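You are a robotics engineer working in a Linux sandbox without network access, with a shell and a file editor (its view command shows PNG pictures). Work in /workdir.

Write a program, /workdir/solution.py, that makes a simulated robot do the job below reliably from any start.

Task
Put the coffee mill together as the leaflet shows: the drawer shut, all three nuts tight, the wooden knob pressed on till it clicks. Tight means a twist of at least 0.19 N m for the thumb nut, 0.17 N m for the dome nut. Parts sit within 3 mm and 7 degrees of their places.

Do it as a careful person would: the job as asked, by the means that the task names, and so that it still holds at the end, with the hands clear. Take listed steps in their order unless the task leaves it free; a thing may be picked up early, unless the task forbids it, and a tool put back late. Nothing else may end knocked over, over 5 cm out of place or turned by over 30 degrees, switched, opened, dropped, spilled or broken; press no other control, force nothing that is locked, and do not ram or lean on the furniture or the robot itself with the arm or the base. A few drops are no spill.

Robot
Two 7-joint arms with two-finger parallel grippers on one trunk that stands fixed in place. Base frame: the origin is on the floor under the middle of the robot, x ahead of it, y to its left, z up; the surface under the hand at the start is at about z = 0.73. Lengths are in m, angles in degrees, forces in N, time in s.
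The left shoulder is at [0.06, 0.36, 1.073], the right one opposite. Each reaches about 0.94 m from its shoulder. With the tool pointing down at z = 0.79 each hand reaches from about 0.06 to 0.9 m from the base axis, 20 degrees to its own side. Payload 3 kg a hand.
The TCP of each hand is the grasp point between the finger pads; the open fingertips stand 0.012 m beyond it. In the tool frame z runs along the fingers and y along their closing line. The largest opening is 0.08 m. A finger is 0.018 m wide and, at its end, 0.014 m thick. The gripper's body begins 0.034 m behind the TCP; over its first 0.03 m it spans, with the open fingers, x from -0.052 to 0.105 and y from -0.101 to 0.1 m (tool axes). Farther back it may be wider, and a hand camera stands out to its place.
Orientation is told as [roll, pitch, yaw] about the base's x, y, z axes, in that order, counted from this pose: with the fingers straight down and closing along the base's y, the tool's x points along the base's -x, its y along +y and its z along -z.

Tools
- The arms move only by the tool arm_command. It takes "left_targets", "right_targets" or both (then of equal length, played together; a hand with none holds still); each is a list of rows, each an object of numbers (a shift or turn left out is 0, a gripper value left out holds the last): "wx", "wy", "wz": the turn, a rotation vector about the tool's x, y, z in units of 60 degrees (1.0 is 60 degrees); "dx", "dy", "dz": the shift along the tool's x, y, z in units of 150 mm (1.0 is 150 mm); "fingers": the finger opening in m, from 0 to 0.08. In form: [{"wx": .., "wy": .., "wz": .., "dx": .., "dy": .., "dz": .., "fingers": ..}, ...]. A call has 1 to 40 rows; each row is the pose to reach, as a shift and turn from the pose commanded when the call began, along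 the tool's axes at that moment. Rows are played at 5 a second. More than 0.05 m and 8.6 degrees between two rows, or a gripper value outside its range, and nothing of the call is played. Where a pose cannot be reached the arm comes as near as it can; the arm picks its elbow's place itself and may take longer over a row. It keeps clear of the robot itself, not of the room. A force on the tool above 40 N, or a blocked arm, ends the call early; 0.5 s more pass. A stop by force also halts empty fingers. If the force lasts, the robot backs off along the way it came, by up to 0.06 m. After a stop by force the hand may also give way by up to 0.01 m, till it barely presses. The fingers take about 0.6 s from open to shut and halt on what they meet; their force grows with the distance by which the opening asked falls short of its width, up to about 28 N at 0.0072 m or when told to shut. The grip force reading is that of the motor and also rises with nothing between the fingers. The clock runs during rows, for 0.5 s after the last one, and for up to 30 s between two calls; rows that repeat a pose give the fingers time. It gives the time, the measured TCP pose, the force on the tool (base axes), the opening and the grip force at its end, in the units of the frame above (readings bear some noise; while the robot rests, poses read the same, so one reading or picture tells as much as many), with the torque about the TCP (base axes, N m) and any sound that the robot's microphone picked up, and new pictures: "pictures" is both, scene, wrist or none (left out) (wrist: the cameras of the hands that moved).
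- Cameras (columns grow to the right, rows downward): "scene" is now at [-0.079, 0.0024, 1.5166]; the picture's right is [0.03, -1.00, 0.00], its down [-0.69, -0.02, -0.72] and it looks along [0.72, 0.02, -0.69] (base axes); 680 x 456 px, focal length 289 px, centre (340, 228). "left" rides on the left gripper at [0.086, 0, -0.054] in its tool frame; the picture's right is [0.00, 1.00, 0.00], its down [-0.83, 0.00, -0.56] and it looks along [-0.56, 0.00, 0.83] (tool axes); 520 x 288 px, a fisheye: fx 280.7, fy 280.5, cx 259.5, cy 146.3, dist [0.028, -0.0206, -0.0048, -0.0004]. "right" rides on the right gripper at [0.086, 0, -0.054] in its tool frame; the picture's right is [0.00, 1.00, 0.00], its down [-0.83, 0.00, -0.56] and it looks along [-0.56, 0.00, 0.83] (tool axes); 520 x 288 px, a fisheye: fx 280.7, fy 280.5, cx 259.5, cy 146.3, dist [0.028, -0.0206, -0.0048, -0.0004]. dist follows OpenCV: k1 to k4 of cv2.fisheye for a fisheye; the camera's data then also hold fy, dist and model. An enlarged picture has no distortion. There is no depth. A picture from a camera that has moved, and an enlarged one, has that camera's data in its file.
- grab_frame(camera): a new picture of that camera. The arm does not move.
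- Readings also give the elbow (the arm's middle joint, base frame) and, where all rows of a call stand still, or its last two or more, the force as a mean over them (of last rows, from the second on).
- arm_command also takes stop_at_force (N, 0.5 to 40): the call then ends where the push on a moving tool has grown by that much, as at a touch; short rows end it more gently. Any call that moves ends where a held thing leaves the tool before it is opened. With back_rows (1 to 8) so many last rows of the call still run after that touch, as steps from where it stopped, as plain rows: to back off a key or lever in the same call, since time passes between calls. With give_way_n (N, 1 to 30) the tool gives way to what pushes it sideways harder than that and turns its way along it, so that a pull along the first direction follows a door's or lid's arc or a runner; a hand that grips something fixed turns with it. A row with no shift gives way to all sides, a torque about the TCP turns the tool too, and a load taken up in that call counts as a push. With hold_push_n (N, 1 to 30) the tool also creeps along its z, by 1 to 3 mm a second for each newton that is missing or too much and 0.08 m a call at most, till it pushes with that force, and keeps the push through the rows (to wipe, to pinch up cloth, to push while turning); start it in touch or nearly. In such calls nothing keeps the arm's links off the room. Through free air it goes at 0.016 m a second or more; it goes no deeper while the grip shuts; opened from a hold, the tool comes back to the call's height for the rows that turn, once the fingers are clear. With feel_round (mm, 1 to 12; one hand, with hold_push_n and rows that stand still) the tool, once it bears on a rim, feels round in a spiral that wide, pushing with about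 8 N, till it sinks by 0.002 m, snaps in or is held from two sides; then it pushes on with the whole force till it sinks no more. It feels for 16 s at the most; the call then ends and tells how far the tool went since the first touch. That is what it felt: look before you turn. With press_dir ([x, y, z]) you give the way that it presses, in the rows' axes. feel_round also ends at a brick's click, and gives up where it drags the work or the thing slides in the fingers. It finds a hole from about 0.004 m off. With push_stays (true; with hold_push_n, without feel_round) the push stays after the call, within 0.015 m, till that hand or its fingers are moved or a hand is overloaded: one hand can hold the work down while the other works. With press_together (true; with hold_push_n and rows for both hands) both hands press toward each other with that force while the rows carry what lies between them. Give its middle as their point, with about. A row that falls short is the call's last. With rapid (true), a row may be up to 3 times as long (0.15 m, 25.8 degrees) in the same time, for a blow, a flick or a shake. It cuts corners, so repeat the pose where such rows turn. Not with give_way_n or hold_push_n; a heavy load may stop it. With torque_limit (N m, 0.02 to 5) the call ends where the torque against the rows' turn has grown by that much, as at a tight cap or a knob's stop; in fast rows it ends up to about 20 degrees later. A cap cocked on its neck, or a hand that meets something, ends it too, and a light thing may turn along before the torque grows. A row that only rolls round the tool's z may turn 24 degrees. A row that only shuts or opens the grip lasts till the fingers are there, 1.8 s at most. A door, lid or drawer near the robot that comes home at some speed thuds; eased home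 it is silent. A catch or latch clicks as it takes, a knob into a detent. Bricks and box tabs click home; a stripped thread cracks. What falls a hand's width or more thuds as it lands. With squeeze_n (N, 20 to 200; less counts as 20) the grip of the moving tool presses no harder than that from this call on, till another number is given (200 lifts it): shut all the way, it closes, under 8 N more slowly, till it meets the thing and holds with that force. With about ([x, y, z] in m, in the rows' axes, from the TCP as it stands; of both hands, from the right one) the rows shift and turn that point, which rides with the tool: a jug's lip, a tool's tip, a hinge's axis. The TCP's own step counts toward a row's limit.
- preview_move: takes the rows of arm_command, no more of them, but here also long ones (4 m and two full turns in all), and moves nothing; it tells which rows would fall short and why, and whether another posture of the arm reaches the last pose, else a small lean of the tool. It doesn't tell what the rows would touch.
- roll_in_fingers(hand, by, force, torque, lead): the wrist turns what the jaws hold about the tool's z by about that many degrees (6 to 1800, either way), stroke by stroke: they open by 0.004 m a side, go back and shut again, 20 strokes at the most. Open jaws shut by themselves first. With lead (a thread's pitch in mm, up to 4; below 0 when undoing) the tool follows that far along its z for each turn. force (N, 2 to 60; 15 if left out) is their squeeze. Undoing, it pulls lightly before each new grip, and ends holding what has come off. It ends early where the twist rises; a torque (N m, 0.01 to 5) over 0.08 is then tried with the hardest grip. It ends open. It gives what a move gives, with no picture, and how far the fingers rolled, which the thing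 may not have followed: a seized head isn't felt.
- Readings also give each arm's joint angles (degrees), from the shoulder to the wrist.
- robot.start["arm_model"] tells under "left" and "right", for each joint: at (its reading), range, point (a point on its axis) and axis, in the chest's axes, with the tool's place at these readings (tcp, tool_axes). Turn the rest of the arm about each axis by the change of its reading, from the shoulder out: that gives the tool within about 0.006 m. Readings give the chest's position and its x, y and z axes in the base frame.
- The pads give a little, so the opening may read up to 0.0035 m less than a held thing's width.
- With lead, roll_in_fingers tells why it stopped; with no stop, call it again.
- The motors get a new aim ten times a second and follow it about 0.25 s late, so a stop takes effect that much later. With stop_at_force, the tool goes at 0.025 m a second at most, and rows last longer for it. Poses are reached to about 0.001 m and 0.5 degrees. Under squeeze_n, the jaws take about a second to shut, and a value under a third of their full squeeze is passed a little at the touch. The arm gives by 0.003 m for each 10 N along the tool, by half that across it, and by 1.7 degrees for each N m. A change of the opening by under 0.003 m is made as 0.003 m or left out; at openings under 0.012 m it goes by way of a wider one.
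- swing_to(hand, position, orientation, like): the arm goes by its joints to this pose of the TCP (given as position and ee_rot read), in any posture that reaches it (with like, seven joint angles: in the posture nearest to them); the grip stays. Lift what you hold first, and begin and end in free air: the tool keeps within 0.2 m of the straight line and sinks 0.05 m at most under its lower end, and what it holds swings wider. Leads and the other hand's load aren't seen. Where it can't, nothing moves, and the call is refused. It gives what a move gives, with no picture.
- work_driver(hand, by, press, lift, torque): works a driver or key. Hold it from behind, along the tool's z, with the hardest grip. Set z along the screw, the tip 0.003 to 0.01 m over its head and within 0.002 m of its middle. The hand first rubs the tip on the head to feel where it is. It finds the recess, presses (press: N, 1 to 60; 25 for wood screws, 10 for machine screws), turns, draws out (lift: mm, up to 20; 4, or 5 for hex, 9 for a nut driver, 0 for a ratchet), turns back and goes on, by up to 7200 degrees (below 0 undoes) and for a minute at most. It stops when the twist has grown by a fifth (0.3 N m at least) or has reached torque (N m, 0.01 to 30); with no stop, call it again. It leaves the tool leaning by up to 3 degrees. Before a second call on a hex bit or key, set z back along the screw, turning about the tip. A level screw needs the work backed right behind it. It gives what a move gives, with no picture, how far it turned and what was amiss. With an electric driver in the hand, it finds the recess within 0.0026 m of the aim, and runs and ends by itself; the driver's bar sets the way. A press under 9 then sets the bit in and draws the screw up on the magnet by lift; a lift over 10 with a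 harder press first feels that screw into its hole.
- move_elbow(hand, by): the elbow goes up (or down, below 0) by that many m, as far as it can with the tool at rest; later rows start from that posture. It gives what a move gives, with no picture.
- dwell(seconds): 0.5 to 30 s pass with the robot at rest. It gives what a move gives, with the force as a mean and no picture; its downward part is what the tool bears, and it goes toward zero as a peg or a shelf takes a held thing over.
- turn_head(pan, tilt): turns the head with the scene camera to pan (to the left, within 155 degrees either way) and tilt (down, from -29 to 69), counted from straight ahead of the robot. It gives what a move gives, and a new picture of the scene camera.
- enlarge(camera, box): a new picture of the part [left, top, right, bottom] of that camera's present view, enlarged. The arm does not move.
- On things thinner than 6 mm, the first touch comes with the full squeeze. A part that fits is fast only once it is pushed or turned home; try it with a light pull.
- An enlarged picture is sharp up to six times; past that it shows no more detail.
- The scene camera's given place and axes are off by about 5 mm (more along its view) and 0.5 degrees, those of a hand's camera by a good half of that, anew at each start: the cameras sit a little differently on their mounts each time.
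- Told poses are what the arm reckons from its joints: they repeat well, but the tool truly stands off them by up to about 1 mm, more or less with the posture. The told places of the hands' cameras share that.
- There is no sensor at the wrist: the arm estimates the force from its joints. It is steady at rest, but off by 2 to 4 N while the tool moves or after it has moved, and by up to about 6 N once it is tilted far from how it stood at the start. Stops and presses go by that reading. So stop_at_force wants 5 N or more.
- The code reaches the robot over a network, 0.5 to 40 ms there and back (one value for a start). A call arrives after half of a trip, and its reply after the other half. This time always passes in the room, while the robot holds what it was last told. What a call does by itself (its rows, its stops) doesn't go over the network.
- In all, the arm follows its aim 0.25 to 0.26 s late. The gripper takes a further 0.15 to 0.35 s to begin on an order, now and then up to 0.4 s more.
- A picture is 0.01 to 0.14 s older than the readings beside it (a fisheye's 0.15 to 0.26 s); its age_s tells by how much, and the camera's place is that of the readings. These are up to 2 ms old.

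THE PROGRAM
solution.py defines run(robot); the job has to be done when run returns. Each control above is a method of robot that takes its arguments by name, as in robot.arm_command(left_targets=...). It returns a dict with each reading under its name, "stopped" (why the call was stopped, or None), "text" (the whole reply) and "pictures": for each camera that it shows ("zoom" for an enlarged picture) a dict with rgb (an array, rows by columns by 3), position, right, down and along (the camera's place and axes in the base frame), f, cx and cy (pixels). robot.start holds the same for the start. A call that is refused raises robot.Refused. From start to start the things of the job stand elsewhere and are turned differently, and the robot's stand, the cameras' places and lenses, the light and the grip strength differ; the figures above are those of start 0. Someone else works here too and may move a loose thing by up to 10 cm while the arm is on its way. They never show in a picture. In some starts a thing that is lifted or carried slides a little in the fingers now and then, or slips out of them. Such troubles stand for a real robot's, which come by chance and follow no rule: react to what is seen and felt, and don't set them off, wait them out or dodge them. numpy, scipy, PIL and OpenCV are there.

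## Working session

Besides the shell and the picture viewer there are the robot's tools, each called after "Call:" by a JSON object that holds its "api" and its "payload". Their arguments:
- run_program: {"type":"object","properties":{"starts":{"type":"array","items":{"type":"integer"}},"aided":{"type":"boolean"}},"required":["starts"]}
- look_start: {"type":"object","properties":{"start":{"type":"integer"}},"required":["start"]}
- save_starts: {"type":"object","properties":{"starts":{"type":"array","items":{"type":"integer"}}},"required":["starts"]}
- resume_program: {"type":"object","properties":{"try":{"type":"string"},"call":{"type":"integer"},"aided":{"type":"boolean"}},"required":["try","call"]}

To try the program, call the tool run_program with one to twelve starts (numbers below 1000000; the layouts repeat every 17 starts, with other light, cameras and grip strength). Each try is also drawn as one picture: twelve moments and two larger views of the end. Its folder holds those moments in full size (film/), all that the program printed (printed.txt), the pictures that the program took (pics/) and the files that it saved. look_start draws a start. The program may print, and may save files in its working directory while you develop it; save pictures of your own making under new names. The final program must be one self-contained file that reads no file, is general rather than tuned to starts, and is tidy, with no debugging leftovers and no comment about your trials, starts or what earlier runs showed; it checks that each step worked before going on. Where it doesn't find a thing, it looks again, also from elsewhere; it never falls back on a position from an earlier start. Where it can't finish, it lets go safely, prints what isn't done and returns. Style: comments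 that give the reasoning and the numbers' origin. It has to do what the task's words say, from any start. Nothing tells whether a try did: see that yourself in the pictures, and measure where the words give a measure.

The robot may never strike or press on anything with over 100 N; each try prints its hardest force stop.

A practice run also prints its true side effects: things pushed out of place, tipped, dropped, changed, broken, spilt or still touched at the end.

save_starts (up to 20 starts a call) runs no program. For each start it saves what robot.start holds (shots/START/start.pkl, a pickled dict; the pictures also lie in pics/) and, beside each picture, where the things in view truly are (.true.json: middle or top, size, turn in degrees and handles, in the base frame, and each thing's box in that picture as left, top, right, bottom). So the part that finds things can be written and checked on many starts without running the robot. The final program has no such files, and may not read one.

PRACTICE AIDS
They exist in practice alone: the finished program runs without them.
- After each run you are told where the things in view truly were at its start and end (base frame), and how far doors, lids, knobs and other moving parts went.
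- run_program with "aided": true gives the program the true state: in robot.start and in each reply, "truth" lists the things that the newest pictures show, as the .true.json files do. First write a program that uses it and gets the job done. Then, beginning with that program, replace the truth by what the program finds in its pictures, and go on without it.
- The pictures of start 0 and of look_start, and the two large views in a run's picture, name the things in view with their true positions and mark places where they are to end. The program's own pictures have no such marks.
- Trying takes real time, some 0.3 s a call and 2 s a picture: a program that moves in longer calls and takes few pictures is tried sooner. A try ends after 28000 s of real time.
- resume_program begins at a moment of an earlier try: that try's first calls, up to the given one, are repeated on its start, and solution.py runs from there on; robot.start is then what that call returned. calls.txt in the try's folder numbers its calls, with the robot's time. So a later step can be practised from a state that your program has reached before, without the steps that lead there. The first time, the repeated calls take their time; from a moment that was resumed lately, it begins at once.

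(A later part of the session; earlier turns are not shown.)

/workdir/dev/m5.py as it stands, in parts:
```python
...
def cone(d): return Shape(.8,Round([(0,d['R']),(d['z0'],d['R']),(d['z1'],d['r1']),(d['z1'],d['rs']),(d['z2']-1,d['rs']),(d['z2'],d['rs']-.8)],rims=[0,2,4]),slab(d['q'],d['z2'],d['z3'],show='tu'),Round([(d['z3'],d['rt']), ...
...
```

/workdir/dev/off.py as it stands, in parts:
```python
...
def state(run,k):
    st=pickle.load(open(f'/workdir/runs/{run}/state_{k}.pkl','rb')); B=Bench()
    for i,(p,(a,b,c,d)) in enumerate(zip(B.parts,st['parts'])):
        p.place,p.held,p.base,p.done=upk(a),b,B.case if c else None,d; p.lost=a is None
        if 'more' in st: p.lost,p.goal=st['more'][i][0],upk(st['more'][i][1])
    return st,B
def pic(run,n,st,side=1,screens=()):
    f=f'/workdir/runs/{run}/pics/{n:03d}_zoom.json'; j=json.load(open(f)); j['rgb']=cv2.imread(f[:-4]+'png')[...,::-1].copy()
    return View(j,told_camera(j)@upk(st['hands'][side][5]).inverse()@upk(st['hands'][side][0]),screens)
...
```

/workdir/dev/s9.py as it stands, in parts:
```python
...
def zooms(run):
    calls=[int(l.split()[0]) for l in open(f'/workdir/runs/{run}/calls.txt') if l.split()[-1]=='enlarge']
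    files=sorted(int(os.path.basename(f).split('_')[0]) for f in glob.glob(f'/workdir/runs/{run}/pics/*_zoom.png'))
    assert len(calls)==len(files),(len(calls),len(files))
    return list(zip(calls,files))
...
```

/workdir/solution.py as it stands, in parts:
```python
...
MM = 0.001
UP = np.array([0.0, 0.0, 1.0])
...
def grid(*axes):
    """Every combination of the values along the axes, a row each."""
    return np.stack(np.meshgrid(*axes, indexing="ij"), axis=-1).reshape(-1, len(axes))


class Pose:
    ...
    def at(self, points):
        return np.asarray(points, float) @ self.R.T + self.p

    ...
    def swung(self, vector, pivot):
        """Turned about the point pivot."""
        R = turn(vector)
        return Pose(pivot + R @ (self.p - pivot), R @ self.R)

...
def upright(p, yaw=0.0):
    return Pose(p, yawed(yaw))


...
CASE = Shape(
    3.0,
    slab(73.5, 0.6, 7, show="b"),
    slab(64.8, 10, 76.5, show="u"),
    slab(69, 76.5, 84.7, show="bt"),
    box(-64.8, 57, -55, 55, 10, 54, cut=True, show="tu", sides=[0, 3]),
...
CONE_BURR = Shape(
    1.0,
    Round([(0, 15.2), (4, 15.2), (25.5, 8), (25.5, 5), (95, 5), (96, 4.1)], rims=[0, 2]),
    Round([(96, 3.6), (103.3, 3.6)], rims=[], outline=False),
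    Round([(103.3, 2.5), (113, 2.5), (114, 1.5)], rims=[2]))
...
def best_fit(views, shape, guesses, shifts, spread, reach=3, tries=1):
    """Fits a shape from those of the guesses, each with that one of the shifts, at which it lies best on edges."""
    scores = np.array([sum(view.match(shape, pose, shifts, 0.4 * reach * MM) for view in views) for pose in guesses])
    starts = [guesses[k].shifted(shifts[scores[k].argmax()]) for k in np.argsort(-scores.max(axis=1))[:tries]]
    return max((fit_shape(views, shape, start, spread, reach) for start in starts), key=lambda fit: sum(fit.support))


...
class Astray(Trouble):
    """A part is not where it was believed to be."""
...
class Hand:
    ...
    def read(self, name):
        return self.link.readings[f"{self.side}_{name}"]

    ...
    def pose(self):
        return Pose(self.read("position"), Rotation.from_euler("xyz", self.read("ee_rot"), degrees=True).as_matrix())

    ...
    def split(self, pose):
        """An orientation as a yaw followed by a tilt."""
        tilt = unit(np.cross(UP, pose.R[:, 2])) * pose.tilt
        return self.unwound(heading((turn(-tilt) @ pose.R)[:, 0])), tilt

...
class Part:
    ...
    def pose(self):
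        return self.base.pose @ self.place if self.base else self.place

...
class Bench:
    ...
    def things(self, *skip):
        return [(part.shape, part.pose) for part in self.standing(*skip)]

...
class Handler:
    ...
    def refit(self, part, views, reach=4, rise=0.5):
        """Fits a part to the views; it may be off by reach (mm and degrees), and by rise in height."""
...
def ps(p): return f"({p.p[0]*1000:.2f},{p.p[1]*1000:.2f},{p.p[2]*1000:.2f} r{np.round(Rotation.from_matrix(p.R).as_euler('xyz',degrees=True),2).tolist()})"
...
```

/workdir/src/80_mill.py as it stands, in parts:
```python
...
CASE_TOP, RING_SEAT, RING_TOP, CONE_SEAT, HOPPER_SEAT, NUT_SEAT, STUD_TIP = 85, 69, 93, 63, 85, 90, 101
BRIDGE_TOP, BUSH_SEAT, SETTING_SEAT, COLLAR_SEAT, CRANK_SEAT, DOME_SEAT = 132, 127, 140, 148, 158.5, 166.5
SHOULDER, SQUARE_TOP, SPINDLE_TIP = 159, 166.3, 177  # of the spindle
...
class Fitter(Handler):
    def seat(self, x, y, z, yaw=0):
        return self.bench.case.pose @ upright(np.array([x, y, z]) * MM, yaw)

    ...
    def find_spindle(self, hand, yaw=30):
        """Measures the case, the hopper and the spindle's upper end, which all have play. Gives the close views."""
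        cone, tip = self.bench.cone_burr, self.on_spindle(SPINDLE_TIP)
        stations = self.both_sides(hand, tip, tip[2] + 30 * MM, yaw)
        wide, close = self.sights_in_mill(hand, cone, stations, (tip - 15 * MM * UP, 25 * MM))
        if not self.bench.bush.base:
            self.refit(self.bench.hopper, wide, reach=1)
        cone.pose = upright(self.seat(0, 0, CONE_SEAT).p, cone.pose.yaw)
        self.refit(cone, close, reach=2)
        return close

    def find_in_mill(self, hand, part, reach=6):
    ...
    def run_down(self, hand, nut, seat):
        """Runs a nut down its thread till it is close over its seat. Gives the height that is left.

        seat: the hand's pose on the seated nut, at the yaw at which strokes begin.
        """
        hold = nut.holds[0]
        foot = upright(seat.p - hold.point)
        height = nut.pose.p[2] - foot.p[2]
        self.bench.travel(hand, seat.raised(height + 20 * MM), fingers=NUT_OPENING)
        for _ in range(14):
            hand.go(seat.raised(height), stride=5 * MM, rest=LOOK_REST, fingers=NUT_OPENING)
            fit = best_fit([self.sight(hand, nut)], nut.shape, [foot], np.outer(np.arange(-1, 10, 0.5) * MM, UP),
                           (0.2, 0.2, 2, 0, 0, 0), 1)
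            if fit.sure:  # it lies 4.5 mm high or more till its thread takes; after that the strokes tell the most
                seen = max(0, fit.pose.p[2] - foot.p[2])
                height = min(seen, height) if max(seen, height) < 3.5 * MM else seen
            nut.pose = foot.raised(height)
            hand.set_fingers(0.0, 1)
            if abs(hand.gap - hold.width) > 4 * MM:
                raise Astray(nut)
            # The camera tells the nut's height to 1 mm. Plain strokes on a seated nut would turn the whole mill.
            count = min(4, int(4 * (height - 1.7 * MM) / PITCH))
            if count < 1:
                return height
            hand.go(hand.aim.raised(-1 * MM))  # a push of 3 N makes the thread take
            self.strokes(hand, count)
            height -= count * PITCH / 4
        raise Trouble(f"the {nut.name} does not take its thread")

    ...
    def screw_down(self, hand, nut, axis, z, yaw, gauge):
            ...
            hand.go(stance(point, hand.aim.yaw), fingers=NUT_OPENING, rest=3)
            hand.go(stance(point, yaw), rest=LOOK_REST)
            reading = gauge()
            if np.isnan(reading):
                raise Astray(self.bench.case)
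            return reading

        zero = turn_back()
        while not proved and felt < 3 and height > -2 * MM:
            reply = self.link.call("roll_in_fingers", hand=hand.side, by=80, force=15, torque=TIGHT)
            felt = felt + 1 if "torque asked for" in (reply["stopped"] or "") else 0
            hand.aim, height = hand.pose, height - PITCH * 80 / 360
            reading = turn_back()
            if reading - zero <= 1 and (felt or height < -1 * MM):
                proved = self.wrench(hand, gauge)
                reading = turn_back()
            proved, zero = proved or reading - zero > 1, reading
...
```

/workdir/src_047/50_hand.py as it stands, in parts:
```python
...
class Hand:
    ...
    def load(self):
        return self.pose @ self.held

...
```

```bash
cd /workdir; for r in 048_start21 047_start17 047_start8; do echo == $r; grep -B34 "could not be measured" runs/$r/printed.txt | grep -v elbow | awk '/roll/{printf "\n  %s |", substr($0,1,40); next} /gauge/{printf " [g%s y%s gap%s T%s n%s c%s]", $2,$4,$6,$8,$10,$14; next} {print}' | cut -c1-420; done
```

```text
== 048_start21
 [g9.26 y166 gap23.6 T0.0 n99 c-14.0] [g9.41 y163 gap23.6 T0.22 n99 c-14.0] [g9.51 y157 gap23.6 T0.32 n99 c-14.0] [g9.48 y148 gap23.6 T0.12 n98 c-14.0] [g9.45 y135 gap23.6 T0.05 n98 c-14.0] [g9.50 y117 gap23.6 T0.12 n97 c-14.0] [g9.44 y167 gap30.7 T-0.02 n97 c-14.0]
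    roll 80.0 None | [g9.46 y166 gap31.0 T-0.01 n97 c-14.0] [g9.55 y166 gap23.4 T-0.07 n97 c-14.0] [g9.65 y163 gap23.5 T0.21 n97 c-14.0] [g9.77 y157 gap23.4 T0.26 n97 c-14.0] [g9.74 y148 gap23.4 T0.15 n96 c-15.0] [g9.73 y135 gap23.3 T0.18 n96 c-15.0] [g9.72 y117 gap23.3 T0.25 n95 c-15.0] [g9.64 y167 gap31.4 T-0.05 n95 c-15.0]
    roll 80.0 None | [g9.70 y166 gap30.8 T0.01 n95 c-15.0] [g9.66 y166 gap23.6 T0.08 n95 c-15.0] [g9.73 y163 gap23.5 T0.11 n95 c-15.0] [g9.87 y157 gap23.6 T0.11 n95 c-15.0] [g9.76 y148 gap23.6 T0.11 n94 c-15.0] [g9.73 y135 gap23.6 T0.31 n94 c-15.0] [g9.76 y117 gap23.6 T-0.03 n94 c-15.0] [g9.85 y166 gap30.7 T0.01 n94 c-15.0]
    roll 80.0 None | [g9.79 y166 gap31.0 T-0.18 n93 c-15.0] [g9.70 y166 gap23.5 T-0.22 n93 c-15.0] [g9.78 y163 gap23.4 T0.09 n93 c-15.0] [g9.83 y157 gap23.5 T0.13 n93 c-15.0] [g9.89 y148 gap23.4 T0.07 n92 c-15.0] [g9.81 y134 gap23.4 T0.04 n92 c-15.0] [g9.95 y116 gap23.4 T0.05 n92 c-15.0] [g9.97 y166 gap31.4 T-0.01 n92 c-15.0]The thumb nut was turned till the fingers slipped, but its twist could not be measured.
== 047_start17
 [g0.82 y-0 gap23.6 T-0.15 n-79 c-1.0] [g0.93 y-4 gap23.6 T0.06 n-79 c-1.0] [g0.98 y-10 gap23.6 T0.17 n-79 c-1.0] [g0.78 y-19 gap23.6 T-0.04 n-79 c-1.0] [g0.84 y-32 gap23.6 T0.09 n-80 c-1.0] [g0.78 y-50 gap23.6 T0.0 n-80 c-1.0] [g0.84 y-0 gap30.4 T0.04 n-80 c-1.0]
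    roll 80.0 None | [g0.89 y-0 gap30.8 T-0.03 n-80 c-1.0] [g0.88 y0 gap24.0 T-0.12 n-80 c-1.0] [g1.01 y-4 gap23.6 T0.12 n-80 c-1.0] [g1.08 y-10 gap23.6 T-0.02 n-81 c-1.0] [g0.86 y-19 gap23.6 T0.15 n-81 c-1.0] [g0.90 y-32 gap23.6 T0.21 n-81 c-1.0] [g0.86 y-50 gap23.6 T-0.11 n-81 c-1.0] [g0.90 y-0 gap30.4 T0.07 n-81 c-1.0]
    roll 80.0 None | [g0.97 y-0 gap30.8 T-0.1 n-81 c-1.0] [g0.90 y-0 gap23.6 T-0.1 n-81 c-1.0] [g1.01 y-4 gap23.6 T0.14 n-82 c-1.0] [g1.04 y-10 gap23.6 T-0.1 n-82 c-1.0] [g0.84 y-19 gap23.6 T0.03 n-82 c-1.0] [g0.89 y-32 gap23.2 T0.08 n-82 c-1.0] [g0.83 y-50 gap23.2 T0.24 n-82 c-1.0] [g0.91 y-0 gap31.2 T0.05 n-82 c-1.0]
    roll 36.0 the twist at the wrist rose  | [g0.89 y-0 gap30.8 T0.03 n-82 c-1.0] [g0.97 y-0 gap23.6 T0.04 n-83 c-1.0] [g1.09 y-4 gap23.6 T0.23 n-83 c-1.0] [g1.05 y-9 gap23.6 T0.32 n-83 c-1.0] [g0.95 y-18 gap23.6 T0.19 n-83 c-1.0] [g1.00 y-32 gap23.6 T-0.03 n-83 c-2.0] [g0.98 y-50 gap23.6 T0.23 n-83 c-2.0] [g1.00 y0 gap31.6 T-0.12 n-83 c-2.0]The thumb nut was turned till the fingers slipped, but its twist could not b
== 047_start8
 [g0.15 y0 gap23.5 T0.09 n-98 c0.0] [g0.20 y-4 gap23.5 T-0.02 n-99 c0.0] [g0.26 y-10 gap23.5 T-0.1 n-99 c0.0] [g0.15 y-19 gap23.5 T0.23 n-99 c0.0] [g0.18 y-32 gap23.5 T-0.27 n-99 c0.0] [g0.18 y-50 gap23.3 T0.22 n-99 c0.0] [g0.22 y0 gap30.7 T-0.08 n-99 c0.0]
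    roll 15.0 the twist at the wrist rose  | [g0.15 y-0 gap30.9 T0.06 n-99 c0.0] [g0.14 y-0 gap23.5 T0.14 n-99 c0.0] [g0.19 y-4 gap23.5 T0.33 n-99 c0.0] [g0.25 y-10 gap23.5 T0.09 n-100 c0.0] [g0.10 y-19 gap23.5 T0.32 n-100 c0.0] [g0.16 y-32 gap23.3 T-0.08 n-100 c0.0] [g0.16 y-50 gap23.3 T0.07 n-100 c0.0] [g0.30 y-0 gap31.5 T0.21 n-100 c0.0]
    roll 15.0 the twist at the wrist rose  | [g0.23 y0 gap30.7 T0.1 n-100 c0.0] [g0.23 y0 gap23.5 T0.0 n-100 c0.0] [g0.24 y-4 gap23.5 T0.07 n-101 c0.0] [g0.31 y-10 gap23.5 T0.11 n-101 c0.0] [g0.23 y-19 gap23.5 T0.15 n-101 c0.0] [g0.22 y-32 gap23.5 T-0.02 n-101 c0.0] [g0.23 y-50 gap23.5 T-0.02 n-101 c0.0] [g0.26 y-0 gap31.5 T-0.06 n-101 c0.0]
    roll 80.0 None | [g0.34 y-0 gap30.9 T0.04 n-102 c-1.0] [g0.32 y-0 gap23.5 T0.12 n-102 c0.0] [g0.29 y-3 gap23.5 T0.18 n-102 c0.0] [g0.34 y-10 gap23.5 T0.19 n-102 c0.0] [g0.22 y-19 gap23.5 T0.03 n-102 c0.0] [g0.28 y-32 gap23.5 T0.23 n-103 c0.0] [g0.28 y-50 gap23.5 T-0.2 n-103 c-1.0] [g0.38 y0 gap30.4 T-0.08 n-103 c-1.0]The thumb nut was turned till the fingers slipped, but its twist could not be measured.
```

```bash
cd /workdir; cat > dev/tw.sh <<'EOF'
#!/bin/bash
# tw.sh RUN STEP: nut yaw / case yaw through the tightening
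sed -n "/^#$2 /,/^#$(($2+1)) /p" /workdir/runs/$1/printed.txt | awk '/^  roll/{printf " %s%d:", ($3=="None"?"R":"T"), $2; w=0; next} /gauge/{ if ($6<28) {if(!w) printf "w"; w=1} else printf "%s(%d) ", $10, $14}' ; echo
EOF
chmod +x dev/tw.sh; dev/tw.sh 048_start21 8; dev/tw.sh 048_start26 8;  dev/tw.sh 048_start20 13; dev/tw.sh 048_start24 13; grep gauge runs/048_start20/printed.txt | tail -8 | cut -c1-130; grep gauge runs/048_start24/printed.txt | tail -8 | cut -c1-130
```

```text
118(-13)  R80:38(-13)  R80:-43(-14)  R80:-123(-14)  R80:157(-14)  R80:77(-14)  R80:-4(-14)  R80:-84(-14)  R80:-164(-14)  R80:116(-14)  R80:113(-14)  R80:111(-14)  R80:110(-14)  R80:109(-14) w99(-14)  R80:99(-14) w97(-14)  R80:97(-14) w95(-15)  R80:95(-15) w94(-15)  R80:93(-15) w92(-15) 
-160(-6)  R80:120(-6)  R80:40(-6)  R80:-40(-6)  R80:-121(-6)  R80:159(-6)  R80:113(-6)  R80:112(-6)  R80:111(-6)  R80:110(-7)  R80:109(-7)  R80:109(-7)  R80:108(-7)  R80:107(-7) w104(-7)  R80:104(-7) w101(-8) 
81(-11)  R80:0(-11)  R80:-80(-11)  R80:-158(-11)  R80:122(-11)  R80:42(-11)  R80:-37(-11)  R80:-117(-11)  R80:163(-11)  R80:86(-11)  R80:6(-11)  R80:-72(-11)  R80:-151(-11)  R80:129(-11) w80(-11)  R80:0(-11) w-49(-11)  R80:-113(-11) w-161(-11)  R80:165(-11) w122(-11) 
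-41(-13)  R80:-122(-13)  R80:158(-13)  R80:80(-13)  R80:-1(-13)  R80:-80(-13)  R80:-158(-13)  R80:122(-13)  R80:42(-13)  R80:-35(-13)  R80:-115(-13)  R80:165(-13)  R80:86(-13)  R80:5(-13)  R80:-51(-13) w-98(-13)  R80:-150(-13) w-167(-13) 
  gauge 0.00 yaw -56 gap 31.3 Tz 0.0 nut 165 z 0.896 case -11.0 [1.21, -2.48, 1.09] crank -10.0 tilt 1 1
  gauge -0.52 yaw -56 gap 23.8 Tz 0.0 nut 165 z 0.896 case -11.0 [1.23, -2.51, 1.09] crank -11.0 tilt 1 1
  gauge 0.15 yaw -60 gap 23.8 Tz 0.23 nut 164 z 0.896 case -11.0 [-0.91, -2.02, 1.22] crank -12.0 tilt 1 1
  gauge 0.35 yaw -66 gap 23.8 Tz 0.16 nut 159 z 0.896 case -11.0 [-1.52, -1.87, 1.3] crank -12.0 tilt 1 1
  gauge 0.46 yaw -75 gap 23.8 Tz 0.3 nut 150 z 0.896 case -11.0 [-1.9, -1.85, 1.25] crank -12.0 tilt 1 1
  gauge 0.47 yaw -88 gap 23.8 Tz 0.15 nut 138 z 0.896 case -11.0 [-1.9, -1.72, 1.31] crank -12.0 tilt 1 1
  gauge 0.56 yaw -106 gap 23.8 Tz 0.09 nut 121 z 0.896 case -11.0 [-2.16, -1.64, 1.32] crank -12.0 tilt 1 1
  gauge 0.00 yaw -56 gap 30.7 Tz -0.17 nut 122 z 0.896 case -11.0 [1.05, -2.91, 1.09] crank -11.0 tilt 1 1
  gauge 0.36 yaw -108 gap 23.8 Tz 0.02 nut -99 z 0.896 case -13.0 [-0.92, 1.24, -0.28] crank -13.0 tilt 1 1
  gauge 0.00 yaw -58 gap 30.9 Tz -0.14 nut -98 z 0.896 case -13.0 [-0.05, 0.7, 0.03] crank -12.0 tilt 1 1
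  gauge 0.00 yaw -58 gap 31.0 Tz -0.07 nut -150 z 0.896 case -13.0 [0.1, 0.16, -0.67] crank -12.0 tilt 1 1
  gauge -0.04 yaw -58 gap 24.2 Tz -0.08 nut -150 z 0.896 case -13.0 [0.15, 0.09, -0.74] crank -12.0 tilt 1 1
  gauge 0.91 yaw -61 gap 24.2 Tz 0.07 nut -154 z 0.896 case -13.0 [-2.9, 0.57, -0.03] crank -14.0 tilt 1 1
  gauge 0.90 yaw -68 gap 24.2 Tz 0.2 nut -160 z 0.896 case -13.0 [-2.84, 0.63, -0.04] crank -14.0 tilt 1 1
  gauge 1.09 yaw -77 gap 24.2 Tz 0.17 nut -168 z 0.896 case -13.0 [-3.49, 0.65, 0.2] crank -14.0 tilt 1 1
  gauge 0.00 yaw -58 gap 31.2 Tz -0.12 nut -167 z 0.896 case -13.0 [0.66, 0.55, -0.64] crank -12.0 tilt 1 1
```

```bash
cd /workdir; python3 - <<'EOF'
def sub(f,a,b):
    s=open(f).read(); assert s.count(a)==1,(f,a,s.count(a)); open(f,'w').write(s.replace(a,b))
M='src/80_mill.py'
sub(M,'''        cone.pose = upright(self.seat(0, 0, CONE_SEAT).p, cone.pose.yaw)
        self.refit(cone, close, reach=2)
        return close
''','''        # The crank's weight tips it up to 3 mm to the right, which is more than half its width.
        guesses = [upright(self.seat(x, y, CONE_SEAT).p, cone.pose.yaw) for x, y in grid([-3, -1, 1, 3], [-4, -2, 0, 2])]
        steps = np.arange(-1, 1.1, 0.5) * MM
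        fit = best_fit(close, CONE_BURR, guesses, grid(steps, steps, steps), (2, 2, 0.5, 0, 0, 0), 2, tries=6)
        if not fit.sure:
            raise Astray(cone)
        cone.pose = fit.pose
        return close
''')
sub(M,'140, 148, 158.5, 166.5','140, 148, 158.5, 166')
sub(M,'while not proved and felt < 3 and height > -2 * MM:','while not proved and felt < 3 and height > -3 * MM:')
sub(M,'# it lies 4.5 mm high or more till its thread takes','# it lies 5 mm high till its thread takes')
EOF
cat > dev/s11.py <<'EOF'
exec(open('/workdir/dev/s9.py').read().split("if __name__")[0])
run='048_start28'; Z=zooms(run); st,B=state(run,3); H=Handler.__new__(Handler); H.bench=B
ns=[n for c,n in Z if c>st['calls']][2:4]
views=[pic(run,n,st,1,B.things(B.ring_burr)) for n in ns]
_b=best_of
def best_of(*a):
    f=_b(*a); print(ps(f.pose),np.round(f.support,2)); return f
H.refit(B.ring_burr,views)
# the gauge that lost the case
st,B=state(run,6); ns=[n for c,n in Z if c<=509][-4:]
case=upright([0.6545,0.0307,0.7286],0.4)
for n in ns:
    v=pic(run,n,st,0,B.things(B.case)); t=time.process_time()
    G=[case.swung(-a*UP,case.at([-0.05,0.05,0])) for a in range(0,81,2)]; steps=np.arange(-3,3.1,1.5)*MM
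    best_fit([v],CASE,G,np.zeros((1,3)),(1,1,0,0,0,2)); best_fit([v],CASE,G,grid(steps,steps,[0]),(1,1,0,0,0,2),tries=2); print(time.process_time()-t)
EOF
OMP_NUM_THREADS=1 python3 dev/s11.py; cat src/[0-9]*.py > solution.py; python3 -m py_compile solution.py; python3 -m pyflakes solution.py; wc solution.py; awk 'length>130' solution.py | wc -l
```

```text
(585.07,-200.18,729.40 r[0.0, 0.0, -0.0]) [0.97 0.6 ]
(653.51,29.55,728.60 r[0.0, 0.0, 0.2]) [0.71]
(653.61,28.43,728.60 r[0.0, 0.0, -0.07]) [0.62]
0.911677119
(653.37,29.84,728.60 r[0.0, 0.0, -0.26]) [0.64]
(653.16,29.85,728.60 r[0.0, 0.0, -0.26]) [0.63]
0.9081781709999999
(646.76,23.26,728.60 r[0.0, 0.0, -7.14]) [0.46]
(647.47,22.01,728.60 r[0.0, 0.0, -7.99]) [0.58]
0.9406378580000001
(647.21,23.22,728.60 r[0.0, 0.0, -7.68]) [0.43]
(648.09,21.82,728.60 r[0.0, 0.0, -8.38]) [0.65]
0.9191817170000003
  2123  13815 110127 solution.py
1
python3.13: No module named pyflakes
```

Call:
{"api": "run_program", "payload": {"starts": [103,107,108,110,112,116,117,118]}}

```text
start 103: the program ran to its end; ended at 2287 s after 1209 calls; force stops 0; side effects: none; picture: runs/049_start103/film.png
truly, at the start (base frame, m): mill case middle [0.773, -0.036, 0.78], turned -112.0 degrees; mill drawer middle [0.639, 0.166, 0.753], turned -93.0 degrees; ring burr middle [0.59, -0.078, 0.742], turned -87.0 degrees; cone burr middle [0.586, -0.162, 0.787], turned -127.0 degrees; copper hopper middle [0.811, 0.217, 0.753], turned -69.0 degrees; brass bush middle [0.701, -0.209, 0.736], turned -74.0 degrees; setting ring middle [0.701, -0.264, 0.734], turned -90.0 degrees; steel collar middle [0.743, -0.332, 0.735], turned -84.0 degrees; crank middle [0.777, -0.215, 0.743], turned -65.0 degrees; thumb nut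 middle [0.62, 0.338, 0.741], turned -103.0 degrees; thumb nut middle [0.636, 0.284, 0.741], turned -59.0 degrees; dome nut middle [0.911, -0.352, 0.741], turned -126.0 degrees; wooden knob middle [0.878, -0.272, 0.75], turned -129.0 degrees; black plug middle [0.778, 0.486, 0.736], turned -90.0 degrees; black lead middle [0.656, 0.534, 0.732]
truly, at the end (base frame, m): mill case middle [0.658, 0.087, 0.78], turned -83.0 degrees; mill drawer middle [0.637, 0.084, 0.763], turned -83.0 degrees; ring burr middle [0.658, 0.087, 0.811], turned -97.0 degrees; cone burr middle [0.659, 0.085, 0.85], turned -88.0 degrees; copper hopper middle [0.659, 0.086, 0.838], turned 142.0 degrees; brass bush middle [0.659, 0.085, 0.864], turned -83.0 degrees; setting ring middle [0.659, 0.084, 0.874], turned -65.0 degrees; steel collar middle [0.659, 0.084, 0.883], turned -71.0 degrees; crank middle [0.666, 0.039, 0.9], turned -82.0 degrees; thumb nut middle [0.714, 0.043, 0.831], turned 94.0 degrees; thumb nut middle [0.603, 0.13, 0.831], turned -45.0 degrees; dome nut middle [0.659, 0.083, 0.908], turned 130.0 degrees; wooden knob middle [0.672, -0.008, 0.913], turned -53.0 degrees; black lead middle [0.656, 0.534, 0.732]; black plug middle [0.778, 0.486, 0.736], turned -90.0 degrees
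Trying again: the case was not where it should be.
The coffee mill is put together.

start 107: the program ran to its end; ended at 1754 s after 904 calls; force stops 0; side effects: none; picture: runs/049_start107/film.png
truly, at the start (base frame, m): mill case middle [0.775, -0.037, 0.78], turned -120.0 degrees; mill drawer middle [0.642, 0.166, 0.753], turned -96.0 degrees; ring burr middle [0.607, -0.11, 0.742], turned -57.0 degrees; cone burr middle [0.587, -0.229, 0.787], turned -87.0 degrees; copper hopper middle [0.824, 0.18, 0.753], turned -92.0 degrees; brass bush middle [0.687, -0.175, 0.736], turned -111.0 degrees; setting ring middle [0.692, -0.292, 0.734], turned -79.0 degrees; steel collar middle [0.64, -0.322, 0.735], turned -129.0 degrees; crank middle [0.803, -0.218, 0.743], turned -105.0 degrees; thumb nut middle [0.633, 0.284, 0.741], turned -103.0 degrees; thumb nut middle [0.687, 0.282, 0.741], turned -97.0 degrees; dome nut middle [0.775, -0.326, 0.741], turned -82.0 degrees; wooden knob middle [0.895, -0.261, 0.75], turned -68.0 degrees; black plug middle [0.778, 0.486, 0.736], turned -90.0 degrees; black lead middle [0.656, 0.534, 0.732]
truly, at the end (base frame, m): mill case middle [0.653, 0.045, 0.78], turned -114.0 degrees; mill drawer middle [0.634, 0.054, 0.763], turned -114.0 degrees; ring burr middle [0.653, 0.045, 0.811], turned -91.0 degrees; cone burr middle [0.653, 0.045, 0.85], turned -119.0 degrees; copper hopper middle [0.653, 0.046, 0.838], turned 111.0 degrees; brass bush middle [0.653, 0.045, 0.864], turned -114.0 degrees; setting ring middle [0.653, 0.044, 0.874], turned -72.0 degrees; steel collar middle [0.653, 0.044, 0.883], turned -120.0 degrees; crank middle [0.635, 0.002, 0.901], turned -113.0 degrees; thumb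 nut middle [0.628, 0.111, 0.831], turned -121.0 degrees; thumb nut middle [0.679, -0.021, 0.831], turned 60.0 degrees; dome nut middle [0.652, 0.044, 0.908], turned 141.0 degrees; wooden knob middle [0.616, -0.041, 0.915], turned -24.0 degrees; black lead middle [0.656, 0.534, 0.732]; black plug middle [0.778, 0.486, 0.736], turned -90.0 degrees
The coffee mill is put together.

start 108: the program ran to its end; ended at 2224 s after 1206 calls; force stops 0; side effects: none; picture: runs/049_start108/film.png
truly, at the start (base frame, m): mill case middle [0.765, -0.021, 0.78], turned -109.0 degrees; mill drawer middle [0.655, 0.171, 0.753], turned -73.0 degrees; ring burr middle [0.637, -0.182, 0.742], turned -108.0 degrees; cone burr middle [0.606, -0.284, 0.787], turned -123.0 degrees; copper hopper middle [0.882, 0.216, 0.753], turned -80.0 degrees; brass bush middle [0.623, -0.059, 0.736], turned -59.0 degrees; setting ring middle [0.734, -0.316, 0.734], turned -90.0 degrees; steel collar middle [0.69, -0.331, 0.735], turned -119.0 degrees; crank middle [0.818, -0.215, 0.743], turned -91.0 degrees; thumb nut middle [0.675, 0.346, 0.741], turned -87.0 degrees; thumb nut middle [0.783, 0.164, 0.741], turned -91.0 degrees; dome nut middle [0.821, -0.304, 0.741], turned -79.0 degrees; wooden knob middle [0.759, -0.243, 0.75], turned -78.0 degrees
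truly, at the end (base frame, m): mill case middle [0.645, 0.086, 0.78], turned -104.0 degrees; mill drawer middle [0.625, 0.09, 0.763], turned -104.0 degrees; ring burr middle [0.645, 0.085, 0.811], turned -124.0 degrees; cone burr middle [0.645, 0.085, 0.85], turned -109.0 degrees; copper hopper middle [0.644, 0.086, 0.838], turned 121.0 degrees; brass bush middle [0.644, 0.085, 0.864], turned -79.0 degrees; setting ring middle [0.644, 0.085, 0.874], turned -74.0 degrees; steel collar middle [0.644, 0.085, 0.883], turned -125.0 degrees; crank middle [0.634, 0.04, 0.901], turned -103.0 degrees; thumb nut middle [0.609, 0.146, 0.831], turned -92.0 degrees; thumb nut middle [0.682, 0.025, 0.831], turned 72.0 degrees; dome nut middle [0.644, 0.084, 0.908], turned -178.0 degrees; wooden knob middle [0.624, -0.006, 0.915], turned -27.0 degrees; black lead middle [0.656, 0.534, 0.732]; black plug middle [0.778, 0.486, 0.736], turned -90.0 degrees
Trying again: the drawer was not where it should be.
The coffee mill is put together.

start 110: the program ran to its end; ended at 2329 s after 1352 calls; force stops 0; side effects: none; picture: runs/049_start110/film.png
truly, at the start (base frame, m): mill case middle [0.773, -0.038, 0.78], turned -119.0 degrees; mill drawer middle [0.645, 0.192, 0.753], turned -73.0 degrees; ring burr middle [0.577, -0.094, 0.742], turned -96.0 degrees; cone burr middle [0.601, -0.308, 0.787], turned -106.0 degrees; copper hopper middle [0.823, 0.251, 0.753], turned -86.0 degrees; brass bush middle [0.754, -0.227, 0.736], turned -117.0 degrees; setting ring middle [0.661, -0.27, 0.734], turned -102.0 degrees; steel collar middle [0.681, -0.344, 0.735], turned -64.0 degrees; crank middle [0.809, -0.252, 0.743], turned -79.0 degrees;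 thumb nut middle [0.657, 0.346, 0.741], turned -114.0 degrees; thumb nut middle [0.735, 0.322, 0.741], turned -107.0 degrees; dome nut middle [0.852, -0.345, 0.741], turned -69.0 degrees; wooden knob middle [0.899, -0.19, 0.75], turned -116.0 degrees
truly, at the end (base frame, m): mill case middle [0.644, 0.07, 0.78], turned -105.0 degrees; mill drawer middle [0.623, 0.075, 0.763], turned -106.0 degrees; ring burr middle [0.644, 0.07, 0.811], turned -112.0 degrees; cone burr middle [0.644, 0.07, 0.85], turned -111.0 degrees; copper hopper middle [0.644, 0.071, 0.838], turned 120.0 degrees; brass bush middle [0.644, 0.07, 0.864], turned 139.0 degrees; setting ring middle [0.644, 0.07, 0.874], turned -100.0 degrees; steel collar middle [0.644, 0.07, 0.883], turned -73.0 degrees; crank middle [0.632, 0.026, 0.901], turned -105.0 degrees; thumb nut middle [0.609, 0.132, 0.831], turned -113.0 degrees; thumb nut middle [0.679, 0.009, 0.831], turned 56.0 degrees; dome nut middle [0.644, 0.069, 0.908], turned -170.0 degrees; wooden knob middle [0.619, -0.019, 0.916], turned -70.0 degrees; black lead middle [0.656, 0.534, 0.732]; black plug middle [0.778, 0.486, 0.736], turned -90.0 degrees
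Trying again: the drawer has slid in the fingers.
Trying again: the drawer was not where it should be.
Trying again: the brass bush was not where it should be.
Trying again: the brass bush was not where it should be.
Trying again: the brass bush was not where it should be.
Trying again: the brass bush does not rest as it seemed to.
Trying again: the brass bush did not go in as it was held.
Trying again: the brass bush was not where it should be.
The coffee mill is put together.

start 112: the program ran to its end; ended at 1713 s after 890 calls; force stops 0; side effects: none; picture: runs/049_start112/film.png
truly, at the start (base frame, m): mill case middle [0.783, -0.021, 0.78], turned -60.0 degrees; mill drawer middle [0.634, 0.161, 0.753], turned -87.0 degrees; ring burr middle [0.585, -0.147, 0.742], turned -80.0 degrees; cone burr middle [0.629, -0.306, 0.787], turned -62.0 degrees; copper hopper middle [0.846, 0.23, 0.753], turned -78.0 degrees; brass bush middle [0.697, -0.199, 0.736], turned -72.0 degrees; setting ring middle [0.609, -0.238, 0.734], turned -121.0 degrees; steel collar middle [0.692, -0.379, 0.735], turned -81.0 degrees; crank middle [0.811, -0.232, 0.743], turned -85.0 degrees; thumb nut middle [0.747, 0.304, 0.741], turned -107.0 degrees; thumb nut middle [0.753, 0.229, 0.741], turned -121.0 degrees; dome nut middle [0.765, -0.326, 0.741], turned -87.0 degrees; wooden knob middle [0.758, -0.248, 0.75], turned -76.0 degrees
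truly, at the end (base frame, m): mill case middle [0.659, 0.036, 0.78], turned -109.0 degrees; mill drawer middle [0.638, 0.043, 0.763], turned -109.0 degrees; ring burr middle [0.659, 0.036, 0.811], turned -106.0 degrees; cone burr middle [0.659, 0.035, 0.85], turned -115.0 degrees; copper hopper middle [0.659, 0.036, 0.838], turned 116.0 degrees; brass bush middle [0.66, 0.036, 0.864], turned -55.0 degrees; setting ring middle [0.66, 0.035, 0.874], turned -119.0 degrees; steel collar middle [0.66, 0.035, 0.883], turned -105.0 degrees; crank middle [0.645, -0.008, 0.901], turned -109.0 degrees; thumb nut middle [0.69, -0.028, 0.831], turned 49.0 degrees; thumb nut middle [0.628, 0.1, 0.831], turned -132.0 degrees; dome nut middle [0.66, 0.035, 0.908], turned 135.0 degrees; wooden knob middle [0.629, -0.052, 0.916], turned -31.0 degrees; black lead middle [0.656, 0.534, 0.732]; black plug middle [0.778, 0.486, 0.736], turned -90.0 degrees
Trying again: the steel collar was not where it should be.
The coffee mill is put together.

start 116: the program ran to its end; ended at 1721 s after 925 calls; force stops 0; side effects: none; picture: runs/049_start116/film.png
truly, at the start (base frame, m): mill case middle [0.769, -0.035, 0.78], turned -91.0 degrees; mill drawer middle [0.648, 0.132, 0.753], turned -101.0 degrees; ring burr middle [0.576, -0.108, 0.742], turned -92.0 degrees; cone burr middle [0.584, -0.201, 0.787], turned -80.0 degrees; copper hopper middle [0.801, 0.168, 0.753], turned -101.0 degrees; brass bush middle [0.679, -0.159, 0.736], turned -69.0 degrees; setting ring middle [0.684, -0.24, 0.734], turned -81.0 degrees; steel collar middle [0.672, -0.31, 0.735], turned -115.0 degrees; crank middle [0.789, -0.25, 0.743], turned -92.0 degrees;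 thumb nut middle [0.764, 0.297, 0.741], turned -77.0 degrees; thumb nut middle [0.679, 0.29, 0.741], turned -60.0 degrees; dome nut middle [0.849, -0.348, 0.741], turned -64.0 degrees; wooden knob middle [0.868, -0.147, 0.75], turned -74.0 degrees
truly, at the end (base frame, m): mill case middle [0.658, 0.058, 0.78], turned -107.0 degrees; mill drawer middle [0.637, 0.063, 0.763], turned -107.0 degrees; ring burr middle [0.658, 0.058, 0.811], turned -119.0 degrees; cone burr middle [0.657, 0.058, 0.85], turned -112.0 degrees; copper hopper middle [0.658, 0.058, 0.838], turned 119.0 degrees; brass bush middle [0.657, 0.058, 0.864], turned -55.0 degrees; setting ring middle [0.657, 0.057, 0.875], turned -75.0 degrees; steel collar middle [0.657, 0.057, 0.884], turned -104.0 degrees; crank middle [0.644, 0.014, 0.901], turned -106.0 degrees; thumb nut middle [0.691, -0.004, 0.831], turned 89.0 degrees; thumb nut middle [0.624, 0.12, 0.831], turned -73.0 degrees; dome nut middle [0.657, 0.057, 0.908], turned -166.0 degrees; wooden knob middle [0.631, -0.032, 0.915], turned 12.0 degrees; black lead middle [0.656, 0.534, 0.732]; black plug middle [0.778, 0.486, 0.736], turned -90.0 degrees
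The coffee mill is put together.

start 117: the program ran to its end; ended at 1942 s after 1064 calls; force stops 0; side effects: none; picture: runs/049_start117/film.png
truly, at the start (base frame, m): mill case middle [0.785, 0.013, 0.78], turned -89.0 degrees; mill drawer middle [0.661, 0.169, 0.753], turned -92.0 degrees; ring burr middle [0.631, -0.159, 0.742], turned -71.0 degrees; cone burr middle [0.645, -0.338, 0.787], turned -79.0 degrees; copper hopper middle [0.833, 0.21, 0.753], turned -97.0 degrees; brass bush middle [0.759, -0.092, 0.736], turned -109.0 degrees; setting ring middle [0.714, -0.262, 0.734], turned -68.0 degrees; steel collar middle [0.722, -0.352, 0.735], turned -103.0 degrees; crank middle [0.792, -0.224, 0.743], turned -114.0 degrees; thumb nut middle [0.606, 0.298, 0.741], turned -95.0 degrees; thumb nut middle [0.698, 0.326, 0.741], turned -65.0 degrees; dome nut middle [0.795, -0.338, 0.741], turned -121.0 degrees; wooden knob middle [0.902, -0.199, 0.75], turned -71.0 degrees; black plug middle [0.778, 0.486, 0.736], turned -90.0 degrees; black lead middle [0.656, 0.534, 0.732]
truly, at the end (base frame, m): mill case middle [0.654, 0.035, 0.78], turned -108.0 degrees; mill drawer middle [0.633, 0.042, 0.763], turned -108.0 degrees; ring burr middle [0.653, 0.036, 0.811], turned -77.0 degrees; cone burr middle [0.654, 0.035, 0.85], turned -113.0 degrees; copper hopper middle [0.653, 0.036, 0.838], turned 117.0 degrees; brass bush middle [0.654, 0.035, 0.864], turned -71.0 degrees; setting ring middle [0.654, 0.035, 0.874], turned -62.0 degrees; steel collar middle [0.654, 0.035, 0.883], turned -102.0 degrees; crank middle [0.64, -0.009, 0.901], turned -107.0 degrees; thumb nut middle [0.686, -0.028, 0.831], turned 64.0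 degrees; thumb nut middle [0.621, 0.098, 0.831], turned -88.0 degrees; dome nut middle [0.653, 0.034, 0.908], turned 110.0 degrees; wooden knob middle [0.626, -0.054, 0.916], turned -27.0 degrees; black lead middle [0.656, 0.534, 0.732]; black plug middle [0.778, 0.486, 0.736], turned -90.0 degrees
Trying again: the crank did not go in as it was held.
The coffee mill is put together.

start 118: the program ran to its end; ended at 1790 s after 938 calls; force stops 0; side effects: none; picture: runs/049_start118/film.png
truly, at the start (base frame, m): mill case middle [0.768, -0.005, 0.78], turned -90.0 degrees; mill drawer middle [0.711, 0.191, 0.753], turned -82.0 degrees; ring burr middle [0.628, -0.095, 0.742], turned -61.0 degrees; cone burr middle [0.639, -0.28, 0.787], turned -88.0 degrees; copper hopper middle [0.852, 0.197, 0.753], turned -86.0 degrees; brass bush middle [0.703, -0.162, 0.736], turned -82.0 degrees; setting ring middle [0.594, -0.18, 0.734], turned -115.0 degrees; steel collar middle [0.783, -0.316, 0.735], turned -85.0 degrees; crank middle [0.795, -0.218, 0.743], turned -102.0 degrees; thumb nut middle [0.586, 0.224, 0.741], turned -76.0 degrees; thumb nut middle [0.707, 0.342, 0.741], turned -80.0 degrees; dome nut middle [0.847, -0.325, 0.741], turned -92.0 degrees; wooden knob middle [0.857, -0.254, 0.75], turned -116.0 degrees
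truly, at the end (base frame, m): mill case middle [0.645, 0.066, 0.78], turned -99.0 degrees; mill drawer middle [0.624, 0.069, 0.763], turned -99.0 degrees; ring burr middle [0.645, 0.066, 0.811], turned -94.0 degrees; cone burr middle [0.645, 0.065, 0.85], turned -105.0 degrees; copper hopper middle [0.645, 0.066, 0.838], turned 126.0 degrees; brass bush middle [0.645, 0.065, 0.864], turned -75.0 degrees; setting ring middle [0.645, 0.064, 0.874], turned -97.0 degrees; steel collar middle [0.645, 0.064, 0.883], turned -98.0 degrees; crank middle [0.638, 0.019, 0.9], turned -99.0 degrees; thumb nut middle [0.686, 0.009, 0.831], turned 110.0 degrees; thumb nut middle [0.603, 0.123, 0.831], turned -72.0 degrees; dome nut middle [0.645, 0.063, 0.908], turned 155.0 degrees; wooden knob middle [0.63, -0.028, 0.915], turned -57.0 degrees; black lead middle [0.656, 0.534, 0.732]; black plug middle [0.778, 0.486, 0.736], turned -90.0 degrees
Trying again: the dome nut was not where it should be.
The coffee mill is put together.
```

View /workdir/runs/049_start103/film.png

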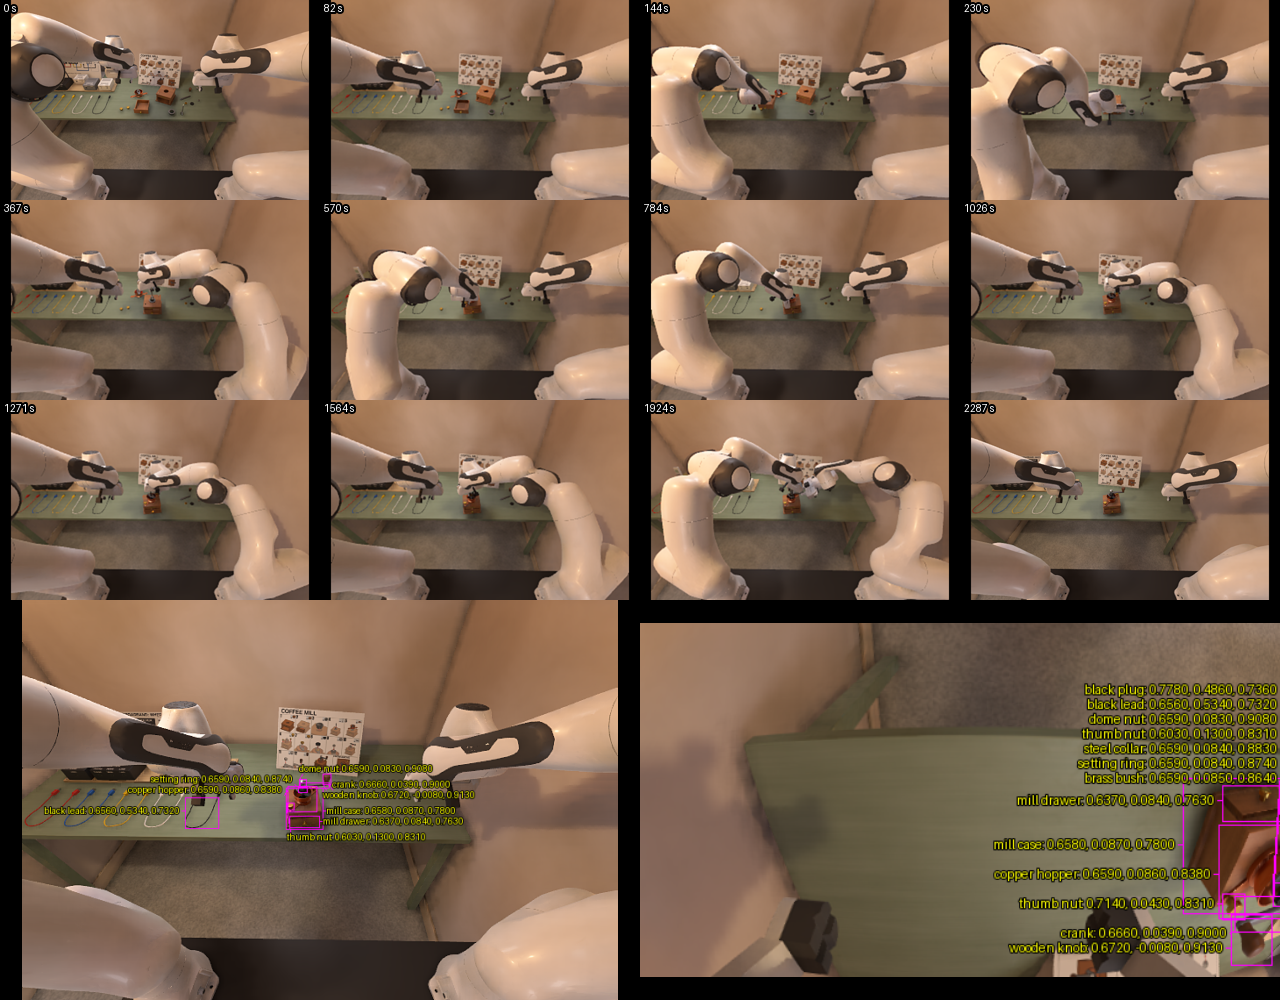

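```bash
cd /workdir; ls runs/049_start103 runs/049_start103/film; tail -50 runs/049_start103/calls.txt | awk '{printf "%s:%s:%s ", $1,$2,substr($4,1,3)}'; python3 - <<'EOF'
import pickle,json,glob
d=json.load(open(sorted(glob.glob('/workdir/shots/0/**/*.true.json',recursive=True))[0]))
d=d if isinstance(d,list) else d.get('things',d)
print(); print([t for t in d if t['name'] in('dome nut','crank')])
EOF
```

```text
runs/049_start103:
calls.txt
film
film.png
pics
printed.txt
solution.py

runs/049_start103/film:
00_0s.png
01_82s.png
02_144s.png
03_230s.png
04_367s.png
05_570s.png
06_784s.png
07_1026s.png
08_1271s.png
09_1564s.png
10_1924s.png
11_2287s.png
1160:2214.6:enl 1161:2214.8:enl 1162:2216.6:arm 1163:2217.6:arm 1164:2218.5:arm 1165:2219.5:arm 1166:2221.4:arm 1167:2222.8:arm 1168:2223.5:arm 1169:2224.2:arm 1170:2225.2:arm 1171:2226.1:arm 1172:2227.1:arm 1173:2228.0:arm 1174:2229.1:arm 1175:2235.1:arm 1176:2236.8:arm 1177:2239.0:arm 1178:2241.1:arm 1179:2243.2:arm 1180:2245.4:arm 1181:2246.7:arm 1182:2249.5:arm 1183:2251.4:arm 1184:2253.0:arm 1185:2254.3:arm 1186:2257.4:arm 1187:2257.5:enl 1188:2258.3:arm 1189:2264.3:arm 1190:2264.3:enl 1191:2264.3:enl 1192:2266.7:arm 1193:2266.7:enl 1194:2266.8:enl 1195:2268.3:arm 1196:2270.8:arm 1197:2275.8:arm 1198:2275.8:enl 1199:2275.8:enl 1200:2277.1:mov 1201:2279.1:arm 1202:2279.1:enl 1203:2279.1:enl 1204:2280.4:mov 1205:2282.1:arm 1206:2282.2:enl 1207:2282.2:enl 1208:2284.6:arm 1209:2286.6:arm 
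[{'name': 'crank', 'centre': [0.747, -0.256, 0.743], 'size': [0.112, 0.022, 0.026], 'yaw': -93.0, 'tilt': 0, 'foot_top_z': [0.73, 0.756], 'box': [43, 104, 88, 118]}, {'name': 'dome nut', 'centre': [0.779, -0.36, 0.741], 'size': [0.025, 0.025, 0.023], 'yaw': -83.0, 'tilt': 0, 'foot_top_z': [0.73, 0.753], 'box': [30, 122, 41, 133]}]
```

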